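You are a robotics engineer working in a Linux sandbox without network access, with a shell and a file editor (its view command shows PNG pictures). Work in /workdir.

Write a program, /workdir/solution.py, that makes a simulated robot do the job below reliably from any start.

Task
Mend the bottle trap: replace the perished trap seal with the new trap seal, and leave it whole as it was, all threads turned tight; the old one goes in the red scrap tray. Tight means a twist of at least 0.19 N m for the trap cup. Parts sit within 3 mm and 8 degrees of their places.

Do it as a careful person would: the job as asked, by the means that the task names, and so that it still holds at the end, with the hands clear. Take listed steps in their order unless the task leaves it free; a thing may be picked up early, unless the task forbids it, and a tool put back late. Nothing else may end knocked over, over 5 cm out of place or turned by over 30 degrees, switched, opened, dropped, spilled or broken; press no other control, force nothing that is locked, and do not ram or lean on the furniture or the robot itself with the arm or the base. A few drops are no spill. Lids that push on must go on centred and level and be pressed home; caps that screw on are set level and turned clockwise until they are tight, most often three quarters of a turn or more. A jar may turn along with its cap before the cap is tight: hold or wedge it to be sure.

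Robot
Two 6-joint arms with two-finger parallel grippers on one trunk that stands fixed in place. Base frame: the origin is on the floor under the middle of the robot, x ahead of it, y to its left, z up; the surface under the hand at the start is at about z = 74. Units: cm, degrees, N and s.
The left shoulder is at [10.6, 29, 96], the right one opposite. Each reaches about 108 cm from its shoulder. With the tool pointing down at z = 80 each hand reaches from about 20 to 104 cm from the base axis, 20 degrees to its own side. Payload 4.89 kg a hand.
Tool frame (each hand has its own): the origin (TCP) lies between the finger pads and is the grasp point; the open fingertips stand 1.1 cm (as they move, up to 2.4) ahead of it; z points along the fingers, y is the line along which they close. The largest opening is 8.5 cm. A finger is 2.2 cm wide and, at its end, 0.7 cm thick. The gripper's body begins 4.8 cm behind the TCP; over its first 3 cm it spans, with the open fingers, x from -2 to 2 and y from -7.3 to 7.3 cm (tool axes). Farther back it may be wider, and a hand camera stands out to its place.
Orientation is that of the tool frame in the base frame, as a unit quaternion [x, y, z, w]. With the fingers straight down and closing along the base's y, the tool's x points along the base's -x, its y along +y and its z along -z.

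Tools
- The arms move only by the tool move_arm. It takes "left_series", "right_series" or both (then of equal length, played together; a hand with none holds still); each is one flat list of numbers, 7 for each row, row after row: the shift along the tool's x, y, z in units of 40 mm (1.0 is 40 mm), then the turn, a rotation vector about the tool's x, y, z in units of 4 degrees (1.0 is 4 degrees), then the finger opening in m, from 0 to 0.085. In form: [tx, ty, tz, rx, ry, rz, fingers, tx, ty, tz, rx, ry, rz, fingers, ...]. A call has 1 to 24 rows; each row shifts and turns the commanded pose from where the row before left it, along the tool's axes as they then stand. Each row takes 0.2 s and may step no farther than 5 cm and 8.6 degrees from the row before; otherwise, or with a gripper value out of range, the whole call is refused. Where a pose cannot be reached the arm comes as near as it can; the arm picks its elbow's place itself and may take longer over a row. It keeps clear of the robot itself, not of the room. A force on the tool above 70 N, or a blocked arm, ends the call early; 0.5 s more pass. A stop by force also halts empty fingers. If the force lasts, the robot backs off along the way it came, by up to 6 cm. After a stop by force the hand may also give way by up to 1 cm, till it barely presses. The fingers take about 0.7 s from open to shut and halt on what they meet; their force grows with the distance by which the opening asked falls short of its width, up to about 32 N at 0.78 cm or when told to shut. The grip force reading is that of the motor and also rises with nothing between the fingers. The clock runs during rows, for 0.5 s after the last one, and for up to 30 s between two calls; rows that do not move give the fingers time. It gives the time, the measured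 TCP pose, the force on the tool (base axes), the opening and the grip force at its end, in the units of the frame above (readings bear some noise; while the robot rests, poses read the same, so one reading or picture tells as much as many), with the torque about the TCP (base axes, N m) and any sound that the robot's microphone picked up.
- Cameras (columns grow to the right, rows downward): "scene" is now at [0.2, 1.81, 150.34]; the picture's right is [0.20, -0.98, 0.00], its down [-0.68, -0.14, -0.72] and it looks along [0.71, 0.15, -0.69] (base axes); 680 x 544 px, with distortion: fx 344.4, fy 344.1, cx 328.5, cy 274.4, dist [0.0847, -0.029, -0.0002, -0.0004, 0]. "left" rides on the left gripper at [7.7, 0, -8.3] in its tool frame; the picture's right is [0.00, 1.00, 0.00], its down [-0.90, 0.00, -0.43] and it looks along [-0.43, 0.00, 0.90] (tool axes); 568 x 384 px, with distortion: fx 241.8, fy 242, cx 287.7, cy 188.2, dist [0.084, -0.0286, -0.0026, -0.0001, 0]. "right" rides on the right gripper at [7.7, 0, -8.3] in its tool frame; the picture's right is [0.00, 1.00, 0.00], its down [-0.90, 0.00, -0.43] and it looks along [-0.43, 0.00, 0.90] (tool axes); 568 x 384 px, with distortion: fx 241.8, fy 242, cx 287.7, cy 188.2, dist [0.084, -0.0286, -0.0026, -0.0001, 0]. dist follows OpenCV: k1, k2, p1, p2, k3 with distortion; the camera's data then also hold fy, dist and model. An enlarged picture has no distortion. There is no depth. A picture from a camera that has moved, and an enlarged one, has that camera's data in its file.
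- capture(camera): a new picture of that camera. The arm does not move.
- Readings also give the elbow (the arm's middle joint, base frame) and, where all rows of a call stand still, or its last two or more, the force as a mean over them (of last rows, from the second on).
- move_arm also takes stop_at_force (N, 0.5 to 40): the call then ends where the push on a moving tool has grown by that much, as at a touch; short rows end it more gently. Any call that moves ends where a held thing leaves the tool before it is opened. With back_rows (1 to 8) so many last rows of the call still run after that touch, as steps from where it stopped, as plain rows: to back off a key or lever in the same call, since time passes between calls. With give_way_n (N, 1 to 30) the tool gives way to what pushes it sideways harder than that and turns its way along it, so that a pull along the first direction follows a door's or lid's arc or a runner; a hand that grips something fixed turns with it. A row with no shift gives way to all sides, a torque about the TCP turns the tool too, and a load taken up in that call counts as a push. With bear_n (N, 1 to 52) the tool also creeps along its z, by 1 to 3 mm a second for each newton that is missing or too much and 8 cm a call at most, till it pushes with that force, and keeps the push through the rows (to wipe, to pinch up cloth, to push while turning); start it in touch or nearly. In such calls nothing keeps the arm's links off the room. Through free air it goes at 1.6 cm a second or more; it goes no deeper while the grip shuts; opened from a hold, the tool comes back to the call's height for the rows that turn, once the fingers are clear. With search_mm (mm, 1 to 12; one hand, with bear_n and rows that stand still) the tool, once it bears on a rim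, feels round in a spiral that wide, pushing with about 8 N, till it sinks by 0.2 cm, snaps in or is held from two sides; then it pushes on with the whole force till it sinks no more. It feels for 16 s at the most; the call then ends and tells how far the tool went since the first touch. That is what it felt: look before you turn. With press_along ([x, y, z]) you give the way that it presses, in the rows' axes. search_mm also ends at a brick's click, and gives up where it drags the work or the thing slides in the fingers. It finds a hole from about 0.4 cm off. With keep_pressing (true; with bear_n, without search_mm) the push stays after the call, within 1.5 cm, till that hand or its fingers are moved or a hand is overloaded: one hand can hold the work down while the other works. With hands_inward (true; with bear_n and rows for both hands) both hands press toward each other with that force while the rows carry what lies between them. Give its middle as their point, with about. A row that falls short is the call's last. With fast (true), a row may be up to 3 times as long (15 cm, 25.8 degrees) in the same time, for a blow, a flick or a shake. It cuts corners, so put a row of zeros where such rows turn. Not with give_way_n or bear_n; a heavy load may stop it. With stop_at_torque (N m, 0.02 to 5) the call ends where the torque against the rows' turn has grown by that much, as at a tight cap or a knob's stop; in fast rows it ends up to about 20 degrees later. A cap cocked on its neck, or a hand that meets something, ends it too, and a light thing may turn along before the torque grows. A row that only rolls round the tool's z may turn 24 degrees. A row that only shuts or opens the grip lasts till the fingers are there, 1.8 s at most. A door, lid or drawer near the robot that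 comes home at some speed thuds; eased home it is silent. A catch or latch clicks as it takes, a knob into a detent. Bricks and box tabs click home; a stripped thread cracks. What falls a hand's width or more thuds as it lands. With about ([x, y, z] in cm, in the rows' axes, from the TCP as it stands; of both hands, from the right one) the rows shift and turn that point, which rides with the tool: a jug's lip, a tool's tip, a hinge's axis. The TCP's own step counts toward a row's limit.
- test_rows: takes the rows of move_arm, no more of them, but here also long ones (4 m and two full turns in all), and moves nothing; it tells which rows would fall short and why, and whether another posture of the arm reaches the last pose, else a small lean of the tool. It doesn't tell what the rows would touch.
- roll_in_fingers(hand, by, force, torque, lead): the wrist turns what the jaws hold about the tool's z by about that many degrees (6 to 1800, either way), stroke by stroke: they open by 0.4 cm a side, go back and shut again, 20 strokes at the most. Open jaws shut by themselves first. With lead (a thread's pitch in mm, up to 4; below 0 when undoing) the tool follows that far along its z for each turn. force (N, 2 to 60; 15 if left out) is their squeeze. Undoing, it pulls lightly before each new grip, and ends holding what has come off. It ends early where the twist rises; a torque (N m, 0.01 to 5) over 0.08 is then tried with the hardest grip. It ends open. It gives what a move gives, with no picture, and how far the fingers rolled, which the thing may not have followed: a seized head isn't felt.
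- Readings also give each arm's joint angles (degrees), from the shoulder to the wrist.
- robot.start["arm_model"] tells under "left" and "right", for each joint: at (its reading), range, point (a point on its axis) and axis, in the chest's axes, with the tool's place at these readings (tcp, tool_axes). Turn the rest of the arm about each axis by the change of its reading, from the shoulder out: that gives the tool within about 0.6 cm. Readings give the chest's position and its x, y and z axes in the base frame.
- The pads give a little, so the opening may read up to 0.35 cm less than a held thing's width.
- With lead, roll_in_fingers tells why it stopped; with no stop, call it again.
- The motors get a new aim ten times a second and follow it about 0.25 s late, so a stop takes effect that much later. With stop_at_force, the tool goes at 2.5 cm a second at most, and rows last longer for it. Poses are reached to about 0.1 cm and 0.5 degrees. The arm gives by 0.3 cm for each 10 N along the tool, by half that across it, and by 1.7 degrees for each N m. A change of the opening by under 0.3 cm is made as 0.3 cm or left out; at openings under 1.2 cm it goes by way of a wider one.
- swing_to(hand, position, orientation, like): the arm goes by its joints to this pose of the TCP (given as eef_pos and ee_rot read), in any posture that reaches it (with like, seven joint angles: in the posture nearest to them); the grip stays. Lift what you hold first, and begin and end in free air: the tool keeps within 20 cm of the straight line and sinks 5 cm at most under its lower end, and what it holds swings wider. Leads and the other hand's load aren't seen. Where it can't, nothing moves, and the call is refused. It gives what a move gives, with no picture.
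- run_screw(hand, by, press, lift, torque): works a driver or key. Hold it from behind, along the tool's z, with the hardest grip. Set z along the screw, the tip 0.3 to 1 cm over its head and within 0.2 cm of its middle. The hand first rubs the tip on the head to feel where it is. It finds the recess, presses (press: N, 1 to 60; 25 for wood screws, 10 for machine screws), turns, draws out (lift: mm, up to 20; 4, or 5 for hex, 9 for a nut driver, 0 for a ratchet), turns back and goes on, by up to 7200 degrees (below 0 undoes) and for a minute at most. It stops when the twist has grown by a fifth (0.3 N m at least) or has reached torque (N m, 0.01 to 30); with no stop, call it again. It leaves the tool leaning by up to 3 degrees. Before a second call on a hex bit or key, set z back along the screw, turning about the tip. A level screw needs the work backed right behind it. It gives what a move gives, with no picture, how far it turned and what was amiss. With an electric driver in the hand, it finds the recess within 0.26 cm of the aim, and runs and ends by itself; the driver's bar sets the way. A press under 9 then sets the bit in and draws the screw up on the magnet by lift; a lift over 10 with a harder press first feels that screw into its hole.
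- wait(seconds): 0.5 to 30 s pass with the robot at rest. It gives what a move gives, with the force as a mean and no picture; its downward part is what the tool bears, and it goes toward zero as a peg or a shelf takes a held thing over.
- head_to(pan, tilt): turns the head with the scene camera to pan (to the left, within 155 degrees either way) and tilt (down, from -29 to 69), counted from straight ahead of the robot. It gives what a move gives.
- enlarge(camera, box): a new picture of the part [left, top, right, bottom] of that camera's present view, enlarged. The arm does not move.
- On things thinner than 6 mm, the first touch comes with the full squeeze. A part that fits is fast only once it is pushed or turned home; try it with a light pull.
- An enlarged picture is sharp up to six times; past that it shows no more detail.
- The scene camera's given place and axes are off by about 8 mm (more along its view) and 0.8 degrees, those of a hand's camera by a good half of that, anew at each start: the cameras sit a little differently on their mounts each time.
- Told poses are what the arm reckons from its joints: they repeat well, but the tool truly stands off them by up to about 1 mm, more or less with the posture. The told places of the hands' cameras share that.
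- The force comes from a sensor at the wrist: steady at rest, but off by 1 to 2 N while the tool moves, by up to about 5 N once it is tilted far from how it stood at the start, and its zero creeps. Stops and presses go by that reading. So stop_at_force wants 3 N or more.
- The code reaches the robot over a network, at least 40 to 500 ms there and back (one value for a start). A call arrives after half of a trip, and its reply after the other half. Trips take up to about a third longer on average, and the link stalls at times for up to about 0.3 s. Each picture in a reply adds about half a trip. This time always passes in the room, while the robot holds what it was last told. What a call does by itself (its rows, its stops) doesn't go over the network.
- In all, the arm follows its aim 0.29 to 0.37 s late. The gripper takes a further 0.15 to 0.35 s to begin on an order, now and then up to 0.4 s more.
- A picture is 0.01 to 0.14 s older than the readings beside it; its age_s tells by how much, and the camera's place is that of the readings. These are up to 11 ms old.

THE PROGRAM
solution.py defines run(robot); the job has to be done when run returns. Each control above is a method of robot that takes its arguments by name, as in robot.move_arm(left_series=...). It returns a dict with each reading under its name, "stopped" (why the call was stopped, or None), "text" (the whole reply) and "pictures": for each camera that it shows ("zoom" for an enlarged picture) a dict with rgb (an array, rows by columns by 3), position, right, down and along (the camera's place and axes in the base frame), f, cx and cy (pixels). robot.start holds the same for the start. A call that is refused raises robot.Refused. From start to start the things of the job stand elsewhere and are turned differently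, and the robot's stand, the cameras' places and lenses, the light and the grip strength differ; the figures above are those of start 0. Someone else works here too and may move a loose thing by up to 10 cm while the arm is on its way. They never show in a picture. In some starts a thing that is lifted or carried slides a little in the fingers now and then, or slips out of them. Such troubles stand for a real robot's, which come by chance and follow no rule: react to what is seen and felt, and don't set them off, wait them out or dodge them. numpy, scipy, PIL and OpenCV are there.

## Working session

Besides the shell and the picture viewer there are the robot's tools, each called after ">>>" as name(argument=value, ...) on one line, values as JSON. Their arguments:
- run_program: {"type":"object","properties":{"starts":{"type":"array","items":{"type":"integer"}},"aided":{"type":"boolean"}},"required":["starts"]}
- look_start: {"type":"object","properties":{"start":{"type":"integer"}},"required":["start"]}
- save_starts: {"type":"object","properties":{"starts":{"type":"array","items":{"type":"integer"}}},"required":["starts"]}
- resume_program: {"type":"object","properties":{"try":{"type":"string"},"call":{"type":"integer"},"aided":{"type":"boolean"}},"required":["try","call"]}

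Start 0 reads:
t: 0.0
left_eef_pos: [55.38, 45.41, 108.78]
left_ee_rot: [0.0, 1.0, 0.0, 0.0]
left_force: [0.0, 0.0, 0.0]
left_torque: [0.0, 0.0, 0.0]
left_width: 8.52
left_finger_force: 0.0
left_joint angles: [-19.7, -1.6, 0.0, 99.6, 98.1, 90.0, -19.7]
left_elbow: [5.08, 41.01, 138.48]
right_eef_pos: [53.78, -15.68, 116.35]
right_ee_rot: [0.001, 1.0, 0.001, 0.001]
right_force: [0.0, 0.0, 0.0]
right_torque: [0.0, 0.0, 0.0]
right_width: 8.52
right_finger_force: 0.0
right_joint angles: [14.6, 5.0, 0.0, 81.8, 86.9, 90.0, 14.7]
right_elbow: [9.42, -40.39, 138.31]
chest position: [-0.02, 0.01, 96.0]
chest axes: [[1.0, 0.0, 0.0], [0.0, 1.0, 0.0], [0.0, 0.0, 1.0]]
head pan, tilt: [11.6, 43.8]
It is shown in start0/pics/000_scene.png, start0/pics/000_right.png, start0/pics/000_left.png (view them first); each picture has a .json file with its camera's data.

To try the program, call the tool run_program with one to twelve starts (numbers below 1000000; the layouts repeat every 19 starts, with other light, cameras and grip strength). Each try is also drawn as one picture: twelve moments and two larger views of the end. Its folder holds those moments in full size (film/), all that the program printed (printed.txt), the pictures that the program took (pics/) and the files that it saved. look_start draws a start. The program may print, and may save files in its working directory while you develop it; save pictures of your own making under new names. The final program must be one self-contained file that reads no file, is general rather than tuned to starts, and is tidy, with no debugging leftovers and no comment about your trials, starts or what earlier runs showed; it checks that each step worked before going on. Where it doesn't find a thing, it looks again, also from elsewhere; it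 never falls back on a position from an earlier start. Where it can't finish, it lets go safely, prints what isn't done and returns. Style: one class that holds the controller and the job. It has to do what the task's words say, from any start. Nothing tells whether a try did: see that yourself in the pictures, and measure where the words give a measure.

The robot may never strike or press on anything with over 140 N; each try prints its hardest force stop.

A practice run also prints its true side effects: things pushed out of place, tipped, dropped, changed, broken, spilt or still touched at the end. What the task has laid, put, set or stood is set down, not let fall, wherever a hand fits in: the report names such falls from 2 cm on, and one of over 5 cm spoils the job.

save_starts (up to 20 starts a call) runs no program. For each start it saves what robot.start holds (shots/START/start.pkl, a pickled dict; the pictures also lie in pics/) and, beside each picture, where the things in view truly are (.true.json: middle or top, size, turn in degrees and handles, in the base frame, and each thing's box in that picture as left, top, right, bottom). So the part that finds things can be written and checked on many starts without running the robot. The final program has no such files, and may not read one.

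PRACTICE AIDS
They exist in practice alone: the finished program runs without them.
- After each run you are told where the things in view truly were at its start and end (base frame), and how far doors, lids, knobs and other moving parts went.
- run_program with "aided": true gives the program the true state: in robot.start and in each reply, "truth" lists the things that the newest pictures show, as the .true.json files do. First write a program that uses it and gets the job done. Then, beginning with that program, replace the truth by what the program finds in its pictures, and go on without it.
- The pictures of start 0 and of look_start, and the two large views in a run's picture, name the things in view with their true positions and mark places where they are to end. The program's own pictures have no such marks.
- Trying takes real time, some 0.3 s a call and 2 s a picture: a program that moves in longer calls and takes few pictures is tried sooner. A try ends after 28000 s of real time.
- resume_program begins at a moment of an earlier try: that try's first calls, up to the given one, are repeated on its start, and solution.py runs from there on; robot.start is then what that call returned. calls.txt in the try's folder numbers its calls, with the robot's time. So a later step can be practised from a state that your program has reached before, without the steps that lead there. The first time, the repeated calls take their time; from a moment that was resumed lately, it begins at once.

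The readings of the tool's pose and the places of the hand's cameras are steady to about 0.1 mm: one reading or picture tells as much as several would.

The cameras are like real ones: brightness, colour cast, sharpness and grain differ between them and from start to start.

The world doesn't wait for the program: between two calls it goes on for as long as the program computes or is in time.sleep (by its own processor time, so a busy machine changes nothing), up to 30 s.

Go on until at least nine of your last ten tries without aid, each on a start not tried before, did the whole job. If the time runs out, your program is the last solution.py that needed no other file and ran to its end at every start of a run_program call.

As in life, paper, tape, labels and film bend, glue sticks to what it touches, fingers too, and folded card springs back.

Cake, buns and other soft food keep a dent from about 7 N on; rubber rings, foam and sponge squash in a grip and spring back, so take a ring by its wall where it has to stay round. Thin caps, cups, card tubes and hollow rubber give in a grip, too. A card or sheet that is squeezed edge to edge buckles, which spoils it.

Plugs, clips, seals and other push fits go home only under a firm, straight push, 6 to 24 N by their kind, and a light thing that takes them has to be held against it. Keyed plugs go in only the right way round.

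```bash
cd /workdir; ls -laR . | head -50; cat start0/pics/*.json; nproc; free -g; python3 -c "import cv2, numpy, scipy; print(cv2.__version__, numpy.__version__, scipy.__version__)"
```

```text
.:
total 16
drwxr-xr-x  4 agent agent 4096 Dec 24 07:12 .
drwxr-xr-x 22 root  root  4096 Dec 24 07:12 ..
drwxr-xr-x  2 agent agent 4096 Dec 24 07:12 pics
drwxr-xr-x  3 agent agent 4096 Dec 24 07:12 start0

./pics:
total 8
drwxr-xr-x 2 agent agent 4096 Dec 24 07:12 .
drwxr-xr-x 4 agent agent 4096 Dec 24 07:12 ..

./start0:
total 12
drwxr-xr-x 3 agent agent 4096 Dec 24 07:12 .
drwxr-xr-x 4 agent agent 4096 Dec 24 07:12 ..
drwxr-xr-x 2 agent agent 4096 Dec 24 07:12 pics

./start0/pics:
total 900
drwxr-xr-x 2 agent agent   4096 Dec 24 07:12 .
drwxr-xr-x 3 agent agent   4096 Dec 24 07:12 ..
-rw-r--r-- 1 agent agent    273 Jan  1  1970 000_left.json
-rw-r--r-- 1 agent agent 228746 Jan  1  1970 000_left.png
-rw-r--r-- 1 agent agent    273 Jan  1  1970 000_right.json
-rw-r--r-- 1 agent agent 255605 Jan  1  1970 000_right.png
-rw-r--r-- 1 agent agent    272 Jan  1  1970 000_scene.json
-rw-r--r-- 1 agent agent 411373 Jan  1  1970 000_scene.png
{"position": [47.71, 45.4, 117.13], "right": [0.0016, 1.0, -0.0008], "down": [0.9025, -0.0011, 0.4308], "along": [0.4308, -0.0014, -0.9025], "f": 241.8, "cx": 287.7, "cy": 188.2, "fy": 242.0, "dist": [0.084, -0.0286, -0.0026, -0.0001, 0], "model": "radial", "age_s": 0.028}{"position": [45.96, -15.62, 124.69], "right": [0.0033, 1.0, 0.0004], "down": [0.9021, -0.0031, 0.4316], "along": [0.4316, -0.001, -0.9021], "f": 241.8, "cx": 287.7, "cy": 188.2, "fy": 242.0, "dist": [0.084, -0.0286, -0.0026, -0.0001, 0], "model": "radial", "age_s": 0.047}{"position": [0.2, 1.81, 150.34], "right": [0.2017, -0.9795, 0.0], "down": [-0.6782, -0.1396, -0.7215], "along":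 [0.7066, 0.1455, -0.6925], "f": 344.4, "cx": 328.5, "cy": 274.4, "fy": 344.1, "dist": [0.0847, -0.029, -0.0002, -0.0004, 0], "model": "radial", "age_s": 0.036}2
               total        used        free      shared  buff/cache   available
Mem:               3           0           3           0           0           3
Swap:              0           0           0
4.12.0 2.3.5 1.16.1
```

View /workdir/start0/pics/000_scene.png

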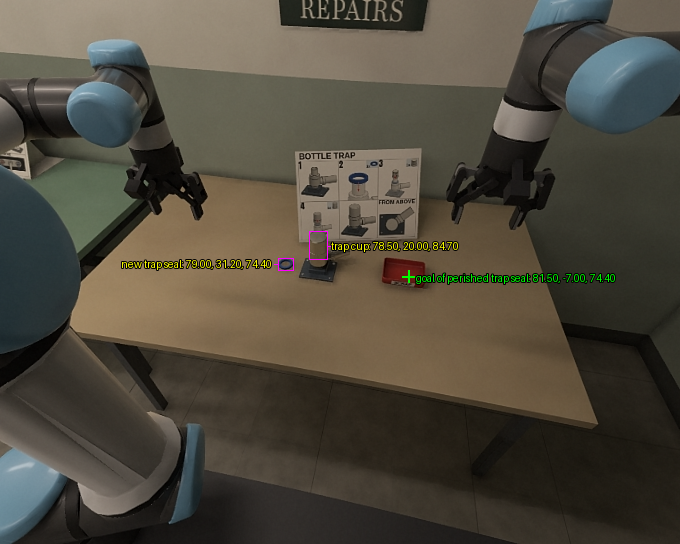

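View /workdir/start0/pics/000_right.png

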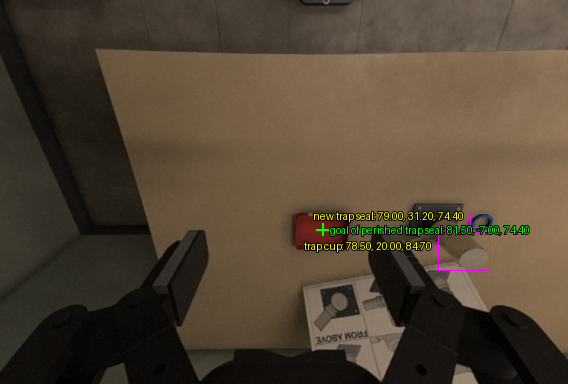

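View /workdir/start0/pics/000_left.png

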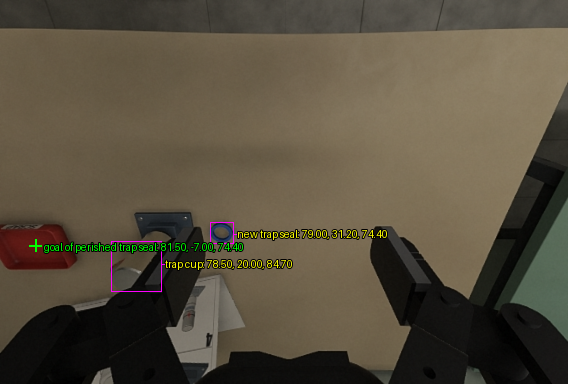

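>>> save_starts(starts=[0,1,2,3,4,5,6,7,8,9,10,11,12,13,14,15,16,17,18])

```text
shots/0: start.pkl, pics/000_scene.true.json, pics/000_right.true.json, pics/000_left.true.json
shots/1: start.pkl, pics/000_scene.true.json, pics/000_right.true.json, pics/000_left.true.json
shots/2: start.pkl, pics/000_scene.true.json, pics/000_right.true.json, pics/000_left.true.json
shots/3: start.pkl, pics/000_scene.true.json, pics/000_right.true.json, pics/000_left.true.json
shots/4: start.pkl, pics/000_scene.true.json, pics/000_right.true.json, pics/000_left.true.json
shots/5: start.pkl, pics/000_scene.true.json, pics/000_right.true.json, pics/000_left.true.json
shots/6: start.pkl, pics/000_scene.true.json, pics/000_right.true.json, pics/000_left.true.json
shots/7: start.pkl, pics/000_scene.true.json, pics/000_right.true.json, pics/000_left.true.json
shots/8: start.pkl, pics/000_scene.true.json, pics/000_right.true.json, pics/000_left.true.json
shots/9: start.pkl, pics/000_scene.true.json, pics/000_right.true.json, pics/000_left.true.json
shots/10: start.pkl, pics/000_scene.true.json, pics/000_right.true.json, pics/000_left.true.json
shots/11: start.pkl, pics/000_scene.true.json, pics/000_right.true.json, pics/000_left.true.json
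shots/12: start.pkl, pics/000_scene.true.json, pics/000_right.true.json, pics/000_left.true.json
shots/13: start.pkl, pics/000_scene.true.json, pics/000_right.true.json, pics/000_left.true.json
shots/14: start.pkl, pics/000_scene.true.json, pics/000_right.true.json, pics/000_left.true.json
shots/15: start.pkl, pics/000_scene.true.json, pics/000_right.true.json, pics/000_left.true.json
shots/16: start.pkl, pics/000_scene.true.json, pics/000_right.true.json, pics/000_left.true.json
shots/17: start.pkl, pics/000_scene.true.json, pics/000_right.true.json, pics/000_left.true.json
shots/18: start.pkl, pics/000_scene.true.json, pics/000_right.true.json, pics/000_left.true.json
```

```bash
cd /workdir; cat > solution.py <<'EOF'
import numpy as np
from PIL import Image
def run(robot):
    s = robot.start
    for k, v in s.items():
        if k not in ("pictures",):
            print(k, v)
    for c,p in s["pictures"].items():
        print(c, {k:v for k,v in p.items() if k!='rgb'})
    r = robot.enlarge(camera="scene", box=[285,140,435,260])
    print(r["text"])
    print({k:v for k,v in r["pictures"]["zoom"].items() if k!='rgb'}, r["pictures"]["zoom"]["rgb"].shape)
    r = robot.enlarge(camera="scene", box=[265,210,375,298])
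    r = robot.enlarge(camera="scene", box=[370,240,445,300])
    r = robot.enlarge(camera="left", box=[100,190,250,300])
    r = robot.enlarge(camera="right", box=[390,180,520,280])
    print(dir(robot))
EOF
```

```text
(no output)
```

>>> run_program(starts=[0], aided=true)

```text
start 0: the program ran to its end; ended at 1 s after 5 calls; force stops 0; side effects: none; picture: runs/002_start0/film.png
truly, at the start (base frame, cm): new trap seal middle [79.0, 31.2, 74.4], turned 6.0 degrees; trap cup middle [78.5, 20.0, 84.7], turned -90.0 degrees; red scrap tray top [81.5, -7.0, 74.4], turned -90.0 degrees
truly, at the end (base frame, cm): new trap seal middle [79.0, 31.2, 74.4], turned 6.0 degrees; trap cup middle [78.5, 20.0, 84.7], turned -90.0 degrees; red scrap tray top [81.5, -7.0, 74.4], turned -90.0 degrees
.0002, 1.0, 0.0001], [0.0003, 0.0001, -1.0]]}, 'right': {'at': [14.61, 5.01, 0.0, 81.79, 86.87, 89.95, 14.71], 'range': [[-170.0, 170.0], [-95.0, 112.0], [0.0, 0.0], [2.0, 164.0], [-66.0, 273.0], [-170.0, 170.0], [-175.0, 175.0]], 'point': [[6.0, -42.0, 0.0], [2.52, -28.65, 0.0], [2.52, -28.65, 0.0], [9.41, -40.39, 42.34], [47.29, -30.51, 44.53], [44.08, -18.22, 44.53], [53.77, -15.69, 34.54]], 'axis': [[0.0, 0.0, 1.0], [-0.2523, 0.9677, 0.0], [0.0, 0.0, 0.0], [-0.2523, 0.9677, 0.0], [0.2523, -0.9677, 0.0], [-0.9677, -0.2523, -0.0013], [0.001, 0.0011, -1.0]], 'slides': [False, False, False, False, False, False, False], 'tcp': [53.78, -15.67, 20.34], 'tool_axes': [[-1.0, 0.0017, -0.001], [0.0017, 1.0, 0.0011], [0.001, 0.0011, -1.0]]}}
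scene {'position': array([  0.2 ,   1.81, 150.34]), 'right': array([ 0.2017, -0.9795,  0.    ]), 'down': array([-0.6782, -0.1396, -0.7215]), 'along': array([ 0.7066,  0.1455, -0.6925]), 'f': 344.4, 'cx': 328.5, 'cy': 274.4, 'fy': 344.1, 'dist': array([ 0.0847, -0.029 , -0.0002, -0.0004,  0.    ]), 'model': 'radial', 'age_s': 0.036}
right {'position': array([ 45.96, -15.62, 124.69]), 'right': array([3.3e-03, 1.0e+00, 4.0e-04]), 'down': array([ 0.9021, -0.0031,  0.4316]), 'along': array([ 0.4316, -0.001 , -0.9021]), 'f': 241.8, 'cx': 287.7, 'cy': 188.2, 'fy': 242.0, 'dist': array([ 0.084 , -0.0286, -0.0026, -0.0001,  0.    ]), 'model': 'radial', 'age_s': 0.047}
left {'position': array([ 47.71,  45.4 , 117.13]), 'right': array([ 1.6e-03,  1.0e+00, -8.0e-04]), 'down': array([ 0.9025, -0.0011,  0.4308]), 'along': array([ 0.4308, -0.0014, -0.9025]), 'f': 241.8, 'cx': 287.7, 'cy': 188.2, 'fy': 242.0, 'dist': array([ 0.084 , -0.0286, -0.0026, -0.0001,  0.    ]), 'model': 'radial', 'age_s': 0.028}
4.56 times; it has an f, cx and cy of its own
{'position': array([  0.2 ,   1.81, 150.34]), 'right': array([ 0.2017, -0.9795,  0.    ]), 'down': array([-0.6782, -0.1396, -0.7215]), 'along': array([ 0.7066,  0.1455, -0.6925]), 'f': 1570.8, 'cx': 197.9, 'cy': 608.0, 'age_s': 0.022} (545, 680, 3)
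['Refused', '__class__', '__delattr__', '__dict__', '__dir__', '__doc__', '__eq__', '__firstlineno__', '__format__', '__ge__', '__getattr__', '__getattribute__', '__getstate__', '__gt__', '__hash__', '__init__', '__init_subclass__', '__le__', '__lt__', '__module__', '__ne__', '__new__', '__reduce__', '__reduce_ex__', '__repr__', '__setattr__', '__sizeof__', '__static_attributes__', '__str__', '__subclasshook__', '__weakref__', '_answer', '_n', 'start']
```

```bash
cd /workdir; ls -R runs | head -40; cat runs/002_start0/printed.txt | head -30; cat runs/002_start0/calls.txt; for i in 0 1 2; do cat shots/$i/pics/000_scene.true.json; echo; done
```

```text
runs:
002_start0

runs/002_start0:
calls.txt
film
film.png
pics
printed.txt
solution.py

runs/002_start0/film:
00_0s.png
01_0s.png
02_0s.png
03_0s.png
04_0s.png
05_0s.png
06_1s.png
07_1s.png
08_1s.png
09_1s.png
10_1s.png
11_1s.png

runs/002_start0/pics:
000_left.json
000_left.png
000_right.json
000_right.png
000_scene.json
000_scene.png
001_zoom.json
001_zoom.png
002_zoom.json
002_zoom.png
003_zoom.json
003_zoom.png
004_zoom.json
004_zoom.png
stopped None
text t: 0.0
left_eef_pos: [55.38, 45.41, 108.78]
left_ee_rot: [0.0, 1.0, 0.0, 0.0]
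left_force: [0.0, 0.0, 0.0]
left_torque: [0.0, 0.0, 0.0]
left_width: 8.52
left_finger_force: 0.0
left_joint angles: [-19.7, -1.6, 0.0, 99.6, 98.1, 90.0, -19.7]
left_elbow: [5.08, 41.01, 138.48]
right_eef_pos: [53.78, -15.68, 116.35]
right_ee_rot: [0.001, 1.0, 0.001, 0.001]
right_force: [0.0, 0.0, 0.0]
right_torque: [0.0, 0.0, 0.0]
right_width: 8.52
right_finger_force: 0.0
right_joint angles: [14.6, 5.0, 0.0, 81.8, 86.9, 90.0, 14.7]
right_elbow: [9.42, -40.39, 138.31]
chest position: [-0.02, 0.01, 96.0]
chest axes: [[1.0, 0.0, 0.0], [0.0, 1.0, 0.0], [0.0, 0.0, 1.0]]
head pan, tilt: [11.6, 43.8]
t 0.0
left_eef_pos [55.38, 45.41, 108.78]
left_ee_rot [0.0, 1.0, 0.0, 0.0]
left_force [0.0, 0.0, 0.0]
left_torque [0.0, 0.0, 0.0]
left_width 8.52
left_finger_force 0.0
left_joint angles [-19.7, -1.6, 0.0, 99.6, 98.1, 90.0, -19.7]
left_elbow [5.08, 41.01, 138.48]
1 0.1 s enlarge
2 0.3 s enlarge
3 0.6 s enlarge
4 0.8 s enlarge
5 1.0 s enlarge
{"time_s": 0.0, "things": [{"name": "new trap seal", "centre": [79.0, 31.2, 74.4], "size": [4.7, 4.7, 0.8], "yaw": 6.0, "tilt": 0, "foot_top_z": [74.0, 74.8], "box": [278, 258, 293, 270]}, {"name": "trap cup", "centre": [78.5, 20.0, 84.7], "size": [5.7, 5.7, 6.6], "yaw": -90.0, "tilt": 0, "foot_top_z": [81.4, 88.0], "box": [309, 231, 327, 259]}, {"name": "red scrap tray", "top": [81.5, -7.0, 74.4], "size": [12.4, 9.4], "yaw": -90.0}]}
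{"time_s": 0.0, "things": [{"name": "new trap seal", "centre": [54.4, -6.5, 74.4], "size": [4.7, 4.7, 0.8], "yaw": 73.0, "tilt": 0, "foot_top_z": [74.0, 74.8], "box": [329, 289, 347, 304]}, {"name": "trap cup", "centre": [58.5, 5.0, 84.7], "size": [5.7, 5.7, 6.6], "yaw": -90.0, "tilt": 0, "foot_top_z": [81.4, 88.0], "box": [283, 247, 306, 278]}, {"name": "red scrap tray", "top": [61.5, -22.0, 74.4], "size": [12.4, 9.4], "yaw": -90.0}, {"name": "scrap tray", "centre": [61.5, -22.0, 75.2], "size": [13.0, 10.0, 2.5], "yaw": -90.0, "tilt": 0, "foot_top_z": [74.0, 76.5], "box": [365, 257, 416, 289]}, {"name": "leaflet", "centre": [80.7, -2.7, 87.3], "size": [42.0, 19.3, 26.5], "yaw": -92.0, "tilt": 0, "foot_top_z": [74.0, 100.5], "box": [243, 148, 396, 255]}]}
{"time_s": 0.0, "things": [{"name": "new trap seal", "centre": [55.0, -7.4, 74.4], "size": [4.7, 4.7, 0.8], "yaw": -87.0, "tilt": 0, "foot_top_z": [74.0, 74.8], "box": [339, 295, 353, 308]}, {"name": "trap cup", "centre": [63.5, 10.0, 84.7], "size": [5.7, 5.7, 6.6], "yaw": -90.0, "tilt": 0, "foot_top_z": [81.4, 88.0], "box": [281, 248, 300, 274]}, {"name": "red scrap tray", "top": [66.5, -17.0, 74.4], "size": [12.4, 9.4], "yaw": -90.0}, {"name": "scrap tray", "centre": [66.5, -17.0, 75.2], "size": [13.0, 10.0, 2.5], "yaw": -90.0, "tilt": 0, "foot_top_z": [74.0, 76.5], "box": [352, 261, 393, 286]}]}
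```

View /workdir/runs/002_start0/pics/001_zoom.png

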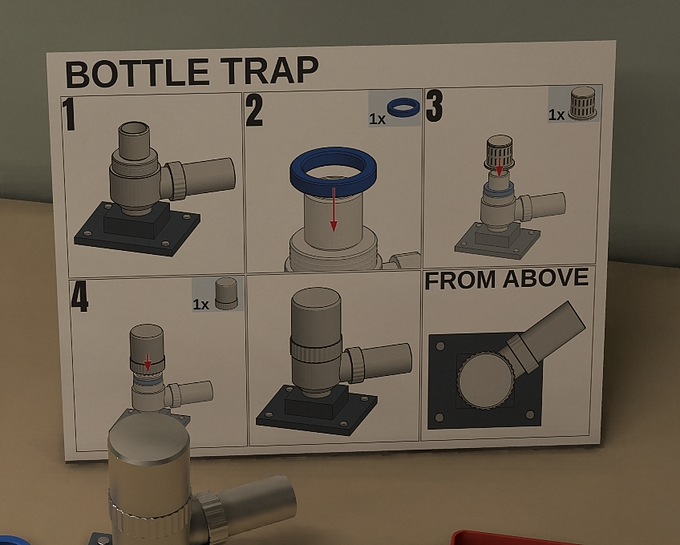

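View /workdir/runs/002_start0/pics/002_zoom.png

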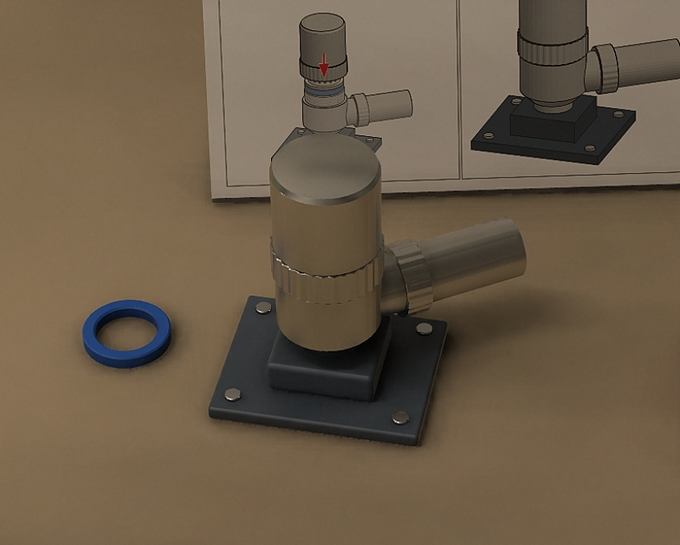

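View /workdir/runs/002_start0/film.png

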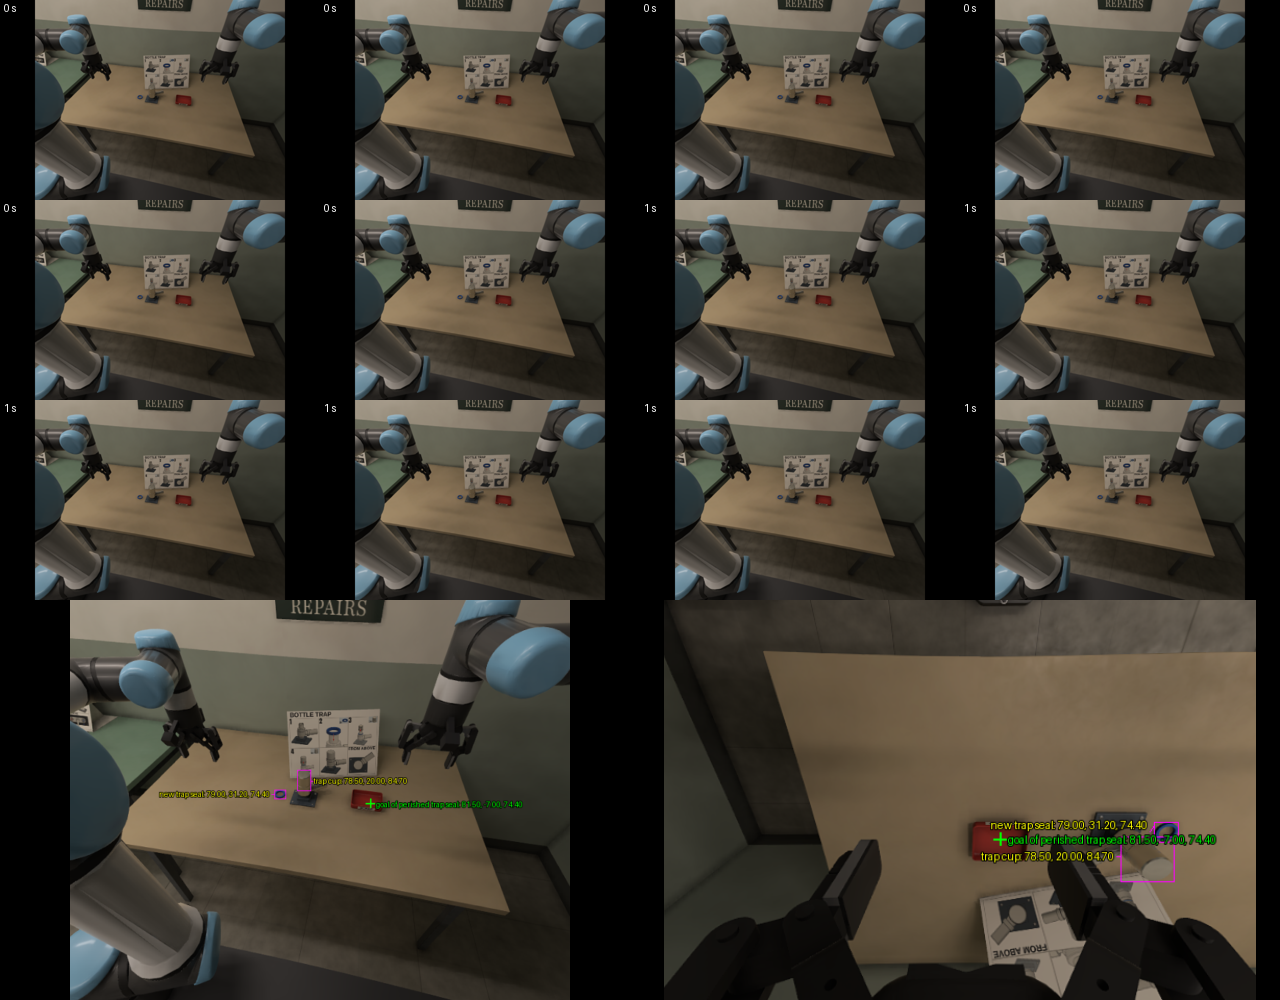

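```bash
cd /workdir; mkdir -p work; cat > work/overview.py <<'EOF'
import json, pickle, numpy as np
from PIL import Image
ims=[]
for i in range(19):
    s=pickle.load(open(f'shots/{i}/start.pkl','rb'))
    seen={}
    for c in ('scene','left','right'):
        for t in json.load(open(f'shots/{i}/pics/000_{c}.true.json'))['things']:
            seen[t['name']]=t
    print(i, s['left_eef_pos'], s['right_eef_pos'], s['head pan, tilt'], s['chest position'], s['left_ee_rot'])
    for n,t in seen.items():
        print('    ',n,t.get('centre',t.get('top')),t['size'],t['yaw'],t.get('foot_top_z'))
    ims.append(s['pictures']['scene']['rgb'])
for k in range(0,19,6):
    sub=ims[k:k+6]
    while len(sub)<6: sub.append(np.zeros_like(ims[0]))
    Image.fromarray(np.vstack([np.hstack(sub[:3]),np.hstack(sub[3:])])).save(f'work/ov{k//6}.png')
EOF
python3 work/overview.py
```

```text
0 [55.38, 45.41, 108.78] [53.78, -15.68, 116.35] [11.6, 43.8] [-0.02, 0.01, 96.0] [0.0, 1.0, 0.0, 0.0]
     new trap seal [79.0, 31.2, 74.4] [4.7, 4.7, 0.8] 6.0 [74.0, 74.8]
     trap cup [78.5, 20.0, 84.7] [5.7, 5.7, 6.6] -90.0 [81.4, 88.0]
     red scrap tray [81.5, -7.0, 74.4] [12.4, 9.4] -90.0 None
1 [52.78, 18.74, 111.88] [66.22, -32.71, 109.07] [-3.0, 50.1] [-0.0, 0.0, 96.0] [0.0, 1.0, 0.0, 0.0]
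     new trap seal [54.4, -6.5, 74.4] [4.7, 4.7, 0.8] 73.0 [74.0, 74.8]
     trap cup [58.5, 5.0, 84.7] [5.7, 5.7, 6.6] -90.0 [81.4, 88.0]
     red scrap tray [61.5, -22.0, 74.4] [12.4, 9.4] -90.0 None
     scrap tray [61.5, -22.0, 75.2] [13.0, 10.0, 2.5] -90.0 [74.0, 76.5]
     leaflet [80.7, -2.7, 87.3] [42.0, 19.3, 26.5] -92.0 [74.0, 100.5]
2 [49.18, 26.99, 114.24] [61.34, -23.71, 110.9] [-1.5, 48.8] [0.01, 0.01, 95.99] [-0.002, 1.0, -0.002, 0.001]
     new trap seal [55.0, -7.4, 74.4] [4.7, 4.7, 0.8] -87.0 [74.0, 74.8]
     trap cup [63.5, 10.0, 84.7] [5.7, 5.7, 6.6] -90.0 [81.4, 88.0]
     red scrap tray [66.5, -17.0, 74.4] [12.4, 9.4] -90.0 None
     scrap tray [66.5, -17.0, 75.2] [13.0, 10.0, 2.5] -90.0 [74.0, 76.5]
3 [54.33, 13.78, 109.85] [58.68, -33.17, 112.43] [-9.0, 40.9] [0.01, 0.0, 96.0] [0.0, 1.0, 0.0, 0.001]
     new trap seal [78.6, -13.7, 74.4] [4.7, 4.7, 0.8] 85.0 [74.0, 74.8]
     trap cup [78.5, 0.0, 84.7] [5.7, 5.7, 6.6] -90.0 [81.4, 88.0]
     red scrap tray [81.5, -27.0, 74.4] [12.4, 9.4] -90.0 None
     scrap tray [81.5, -27.0, 75.2] [13.0, 10.0, 2.5] -90.0 [74.0, 76.5]
4 [46.95, 30.67, 116.55] [53.79, -15.82, 108.46] [3.7, 45.4] [0.0, -0.0, 96.0] [0.0, 1.0, 0.0, 0.0]
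     new trap seal [75.2, -0.1, 74.4] [4.7, 4.7, 0.8] 176.0 [74.0, 74.8]
     trap cup [73.5, 15.0, 84.7] [5.7, 5.7, 6.6] -90.0 [81.4, 88.0]
     red scrap tray [64.7, -5.8, 74.4] [12.4, 9.4] -86.0 None
     scrap tray [64.7, -5.8, 75.2] [13.0, 10.0, 2.5] -86.0 [74.0, 76.5]
5 [51.73, 30.53, 112.96] [56.21, -23.08, 111.1] [1.3, 47.4] [0.01, 0.01, 96.0] [0.0, 1.0, 0.0, 0.0]
     new trap seal [72.7, -1.3, 74.4] [4.7, 4.7, 0.8] 137.0 [74.0, 74.8]
     trap cup [63.5, 10.0, 84.7] [5.7, 5.7, 6.6] -90.0 [81.4, 88.0]
     red scrap tray [66.5, -17.0, 74.4] [12.4, 9.4] -90.0 None
     scrap tray [66.5, -17.0, 75.2] [13.0, 10.0, 2.5] -90.0 [74.0, 76.5]
6 [51.62, 21.85, 112.59] [52.54, -19.46, 112.82] [-6.5, 46.1] [0.01, -0.01, 95.99] [0.0, 1.0, 0.0, 0.0]
     new trap seal [62.8, 3.8, 74.4] [4.7, 4.7, 0.8] -92.0 [74.0, 74.8]
     trap cup [73.5, 10.0, 84.7] [5.7, 5.7, 6.6] -90.0 [81.4, 88.0]
     red scrap tray [76.5, -17.0, 74.4] [12.4, 9.4] -90.0 None
7 [53.35, 17.29, 115.99] [58.99, -37.21, 112.77] [-14.7, 51.4] [0.01, 0.0, 95.99] [0.0, 1.0, 0.0, 0.0]
     new trap seal [48.5, -1.4, 74.4] [4.7, 4.7, 0.8] 109.0 [74.0, 74.8]
     trap cup [58.5, 0.0, 84.7] [5.7, 5.7, 6.6] -90.0 [81.4, 88.0]
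     red scrap tray [61.5, -27.0, 74.4] [12.4, 9.4] -90.0 None
     scrap tray [61.5, -27.0, 75.2] [13.0, 10.0, 2.5] -90.0 [74.0, 76.5]
     leaflet [81.4, -13.5, 87.3] [42.0, 19.3, 26.5] -96.0 [74.0, 100.5]
8 [60.4, 48.42, 109.68] [46.74, -8.0, 114.08] [6.4, 46.4] [-0.0, 0.0, 96.0] [-0.001, 1.0, 0.0, 0.0]
     new trap seal [59.8, 26.9, 74.4] [4.7, 4.7, 0.8] -28.0 [74.0, 74.8]
     trap cup [63.5, 15.0, 84.7] [5.7, 5.7, 6.6] -90.0 [81.4, 88.0]
     red scrap tray [66.5, -12.0, 74.4] [12.4, 9.4] -90.0 None
     scrap tray [66.5, -12.0, 75.2] [13.0, 10.0, 2.5] -90.0 [74.0, 76.5]
9 [57.19, 47.01, 108.05] [46.42, -9.76, 116.56] [23.1, 42.0] [-0.03, -0.02, 96.01] [0.001, 1.0, 0.001, 0.0]
     trap cup [78.5, 20.0, 84.7] [5.7, 5.7, 6.6] -90.0 [81.4, 88.0]
     red scrap tray [84.2, 5.7, 74.4] [12.4, 9.4] 41.0 None
10 [53.11, 17.92, 115.4] [62.18, -34.01, 113.65] [-1.2, 50.9] [0.01, -0.0, 95.99] [0.0, 1.0, 0.0, 0.0]
     new trap seal [52.9, -8.2, 74.4] [4.7, 4.7, 0.8] -108.0 [74.0, 74.8]
     trap cup [58.5, 5.0, 84.7] [5.7, 5.7, 6.6] -90.0 [81.4, 88.0]
     red scrap tray [61.5, -22.0, 74.4] [12.4, 9.4] -90.0 None
     scrap tray [61.5, -22.0, 75.2] [13.0, 10.0, 2.5] -90.0 [74.0, 76.5]
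     leaflet [78.9, 13.2, 87.3] [42.0, 19.3, 26.5] -99.0 [74.0, 100.5]
11 [54.3, 13.82, 115.73] [51.76, -29.51, 115.23] [-10.6, 48.8] [-0.01, -0.02, 95.99] [-0.001, 1.0, 0.0, 0.0]
     new trap seal [55.6, -12.9, 74.4] [4.7, 4.7, 0.8] 86.0 [74.0, 74.8]
     trap cup [63.5, 0.0, 84.7] [5.7, 5.7, 6.6] -90.0 [81.4, 88.0]
     red scrap tray [66.5, -27.0, 74.4] [12.4, 9.4] -90.0 None
     scrap tray [66.5, -27.0, 75.2] [13.0, 10.0, 2.5] -90.0 [74.0, 76.5]
12 [57.92, 24.44, 113.93] [59.99, -31.25, 115.73] [-12.5, 44.8] [-0.02, -0.01, 96.01] [0.0, 1.0, -0.001, -0.001]
     new trap seal [84.2, 4.3, 74.4] [4.7, 4.7, 0.8] -89.0 [74.0, 74.8]
     trap cup [73.5, 5.0, 84.7] [5.7, 5.7, 6.6] -90.0 [81.4, 88.0]
     red scrap tray [76.5, -22.0, 74.4] [12.4, 9.4] -90.0 None
13 [54.56, 27.99, 113.44] [52.35, -20.11, 113.89] [-10.7, 47.5] [0.01, -0.01, 96.0] [0.0, 1.0, 0.0, 0.0]
     new trap seal [63.3, -6.3, 74.4] [4.7, 4.7, 0.8] 149.0 [74.0, 74.8]
     trap cup [73.5, 5.0, 84.7] [5.7, 5.7, 6.6] -90.0 [81.4, 88.0]
     red scrap tray [76.5, -22.0, 74.4] [12.4, 9.4] -90.0 None
14 [54.06, 35.18, 110.19] [55.63, -6.82, 105.59] [7.2, 46.2] [-0.0, 0.03, 96.0] [0.001, 1.0, -0.001, -0.001]
     new trap seal [82.8, 14.3, 74.4] [4.7, 4.7, 0.8] 136.0 [74.0, 74.8]
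     trap cup [68.5, 20.0, 84.7] [5.7, 5.7, 6.6] -90.0 [81.4, 88.0]
     red scrap tray [71.5, -7.0, 74.4] [12.4, 9.4] -90.0 None
     scrap tray [71.5, -7.0, 75.2] [13.0, 10.0, 2.5] -90.0 [74.0, 76.5]
15 [52.38, 19.96, 116.29] [51.54, -22.01, 113.57] [-20.2, 58.1] [-0.01, -0.0, 96.0] [0.0, 1.0, 0.0, 0.0]
     new trap seal [64.0, -8.1, 74.4] [4.7, 4.7, 0.8] -121.0 [74.0, 74.8]
     trap cup [68.5, 5.0, 84.7] [5.7, 5.7, 6.6] -90.0 [81.4, 88.0]
     red scrap tray [71.5, -22.0, 74.4] [12.4, 9.4] -90.0 None
     scrap tray [71.5, -22.0, 75.2] [13.0, 10.0, 2.5] -90.0 [74.0, 76.5]
16 [61.5, 20.85, 110.08] [59.35, -25.47, 112.97] [-8.0, 50.5] [-0.02, 0.0, 96.0] [-0.001, 1.0, 0.0, 0.0]
     new trap seal [52.5, 6.8, 74.4] [4.7, 4.7, 0.8] -164.0 [74.0, 74.8]
     trap cup [63.5, 5.0, 84.7] [5.7, 5.7, 6.6] -90.0 [81.4, 88.0]
     red scrap tray [66.5, -22.0, 74.4] [12.4, 9.4] -90.0 None
     scrap tray [66.5, -22.0, 75.2] [13.0, 10.0, 2.5] -90.0 [74.0, 76.5]
17 [66.93, 44.99, 110.09] [47.23, -3.96, 112.65] [15.6, 46.4] [0.0, 0.01, 96.01] [0.003, 1.0, -0.001, 0.0]
     new trap seal [63.7, 28.0, 74.4] [4.7, 4.7, 0.8] 17.0 [74.0, 74.8]
     trap cup [68.5, 20.0, 84.7] [5.7, 5.7, 6.6] -90.0 [81.4, 88.0]
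     red scrap tray [71.4, 3.1, 74.4] [12.4, 9.4] 124.0 None
18 [63.45, 38.98, 108.88] [53.57, -16.57, 111.77] [3.2, 44.2] [-0.0, -0.01, 95.99] [0.0, 1.0, 0.0, 0.0]
     new trap seal [69.3, 2.2, 74.4] [4.7, 4.7, 0.8] -106.0 [74.0, 74.8]
     trap cup [73.5, 15.0, 84.7] [5.7, 5.7, 6.6] -90.0 [81.4, 88.0]
     red scrap tray [76.5, -12.0, 74.4] [12.4, 9.4] -90.0 None
     scrap tray [76.5, -12.0, 75.2] [13.0, 10.0, 2.5] -90.0 [74.0, 76.5]
```

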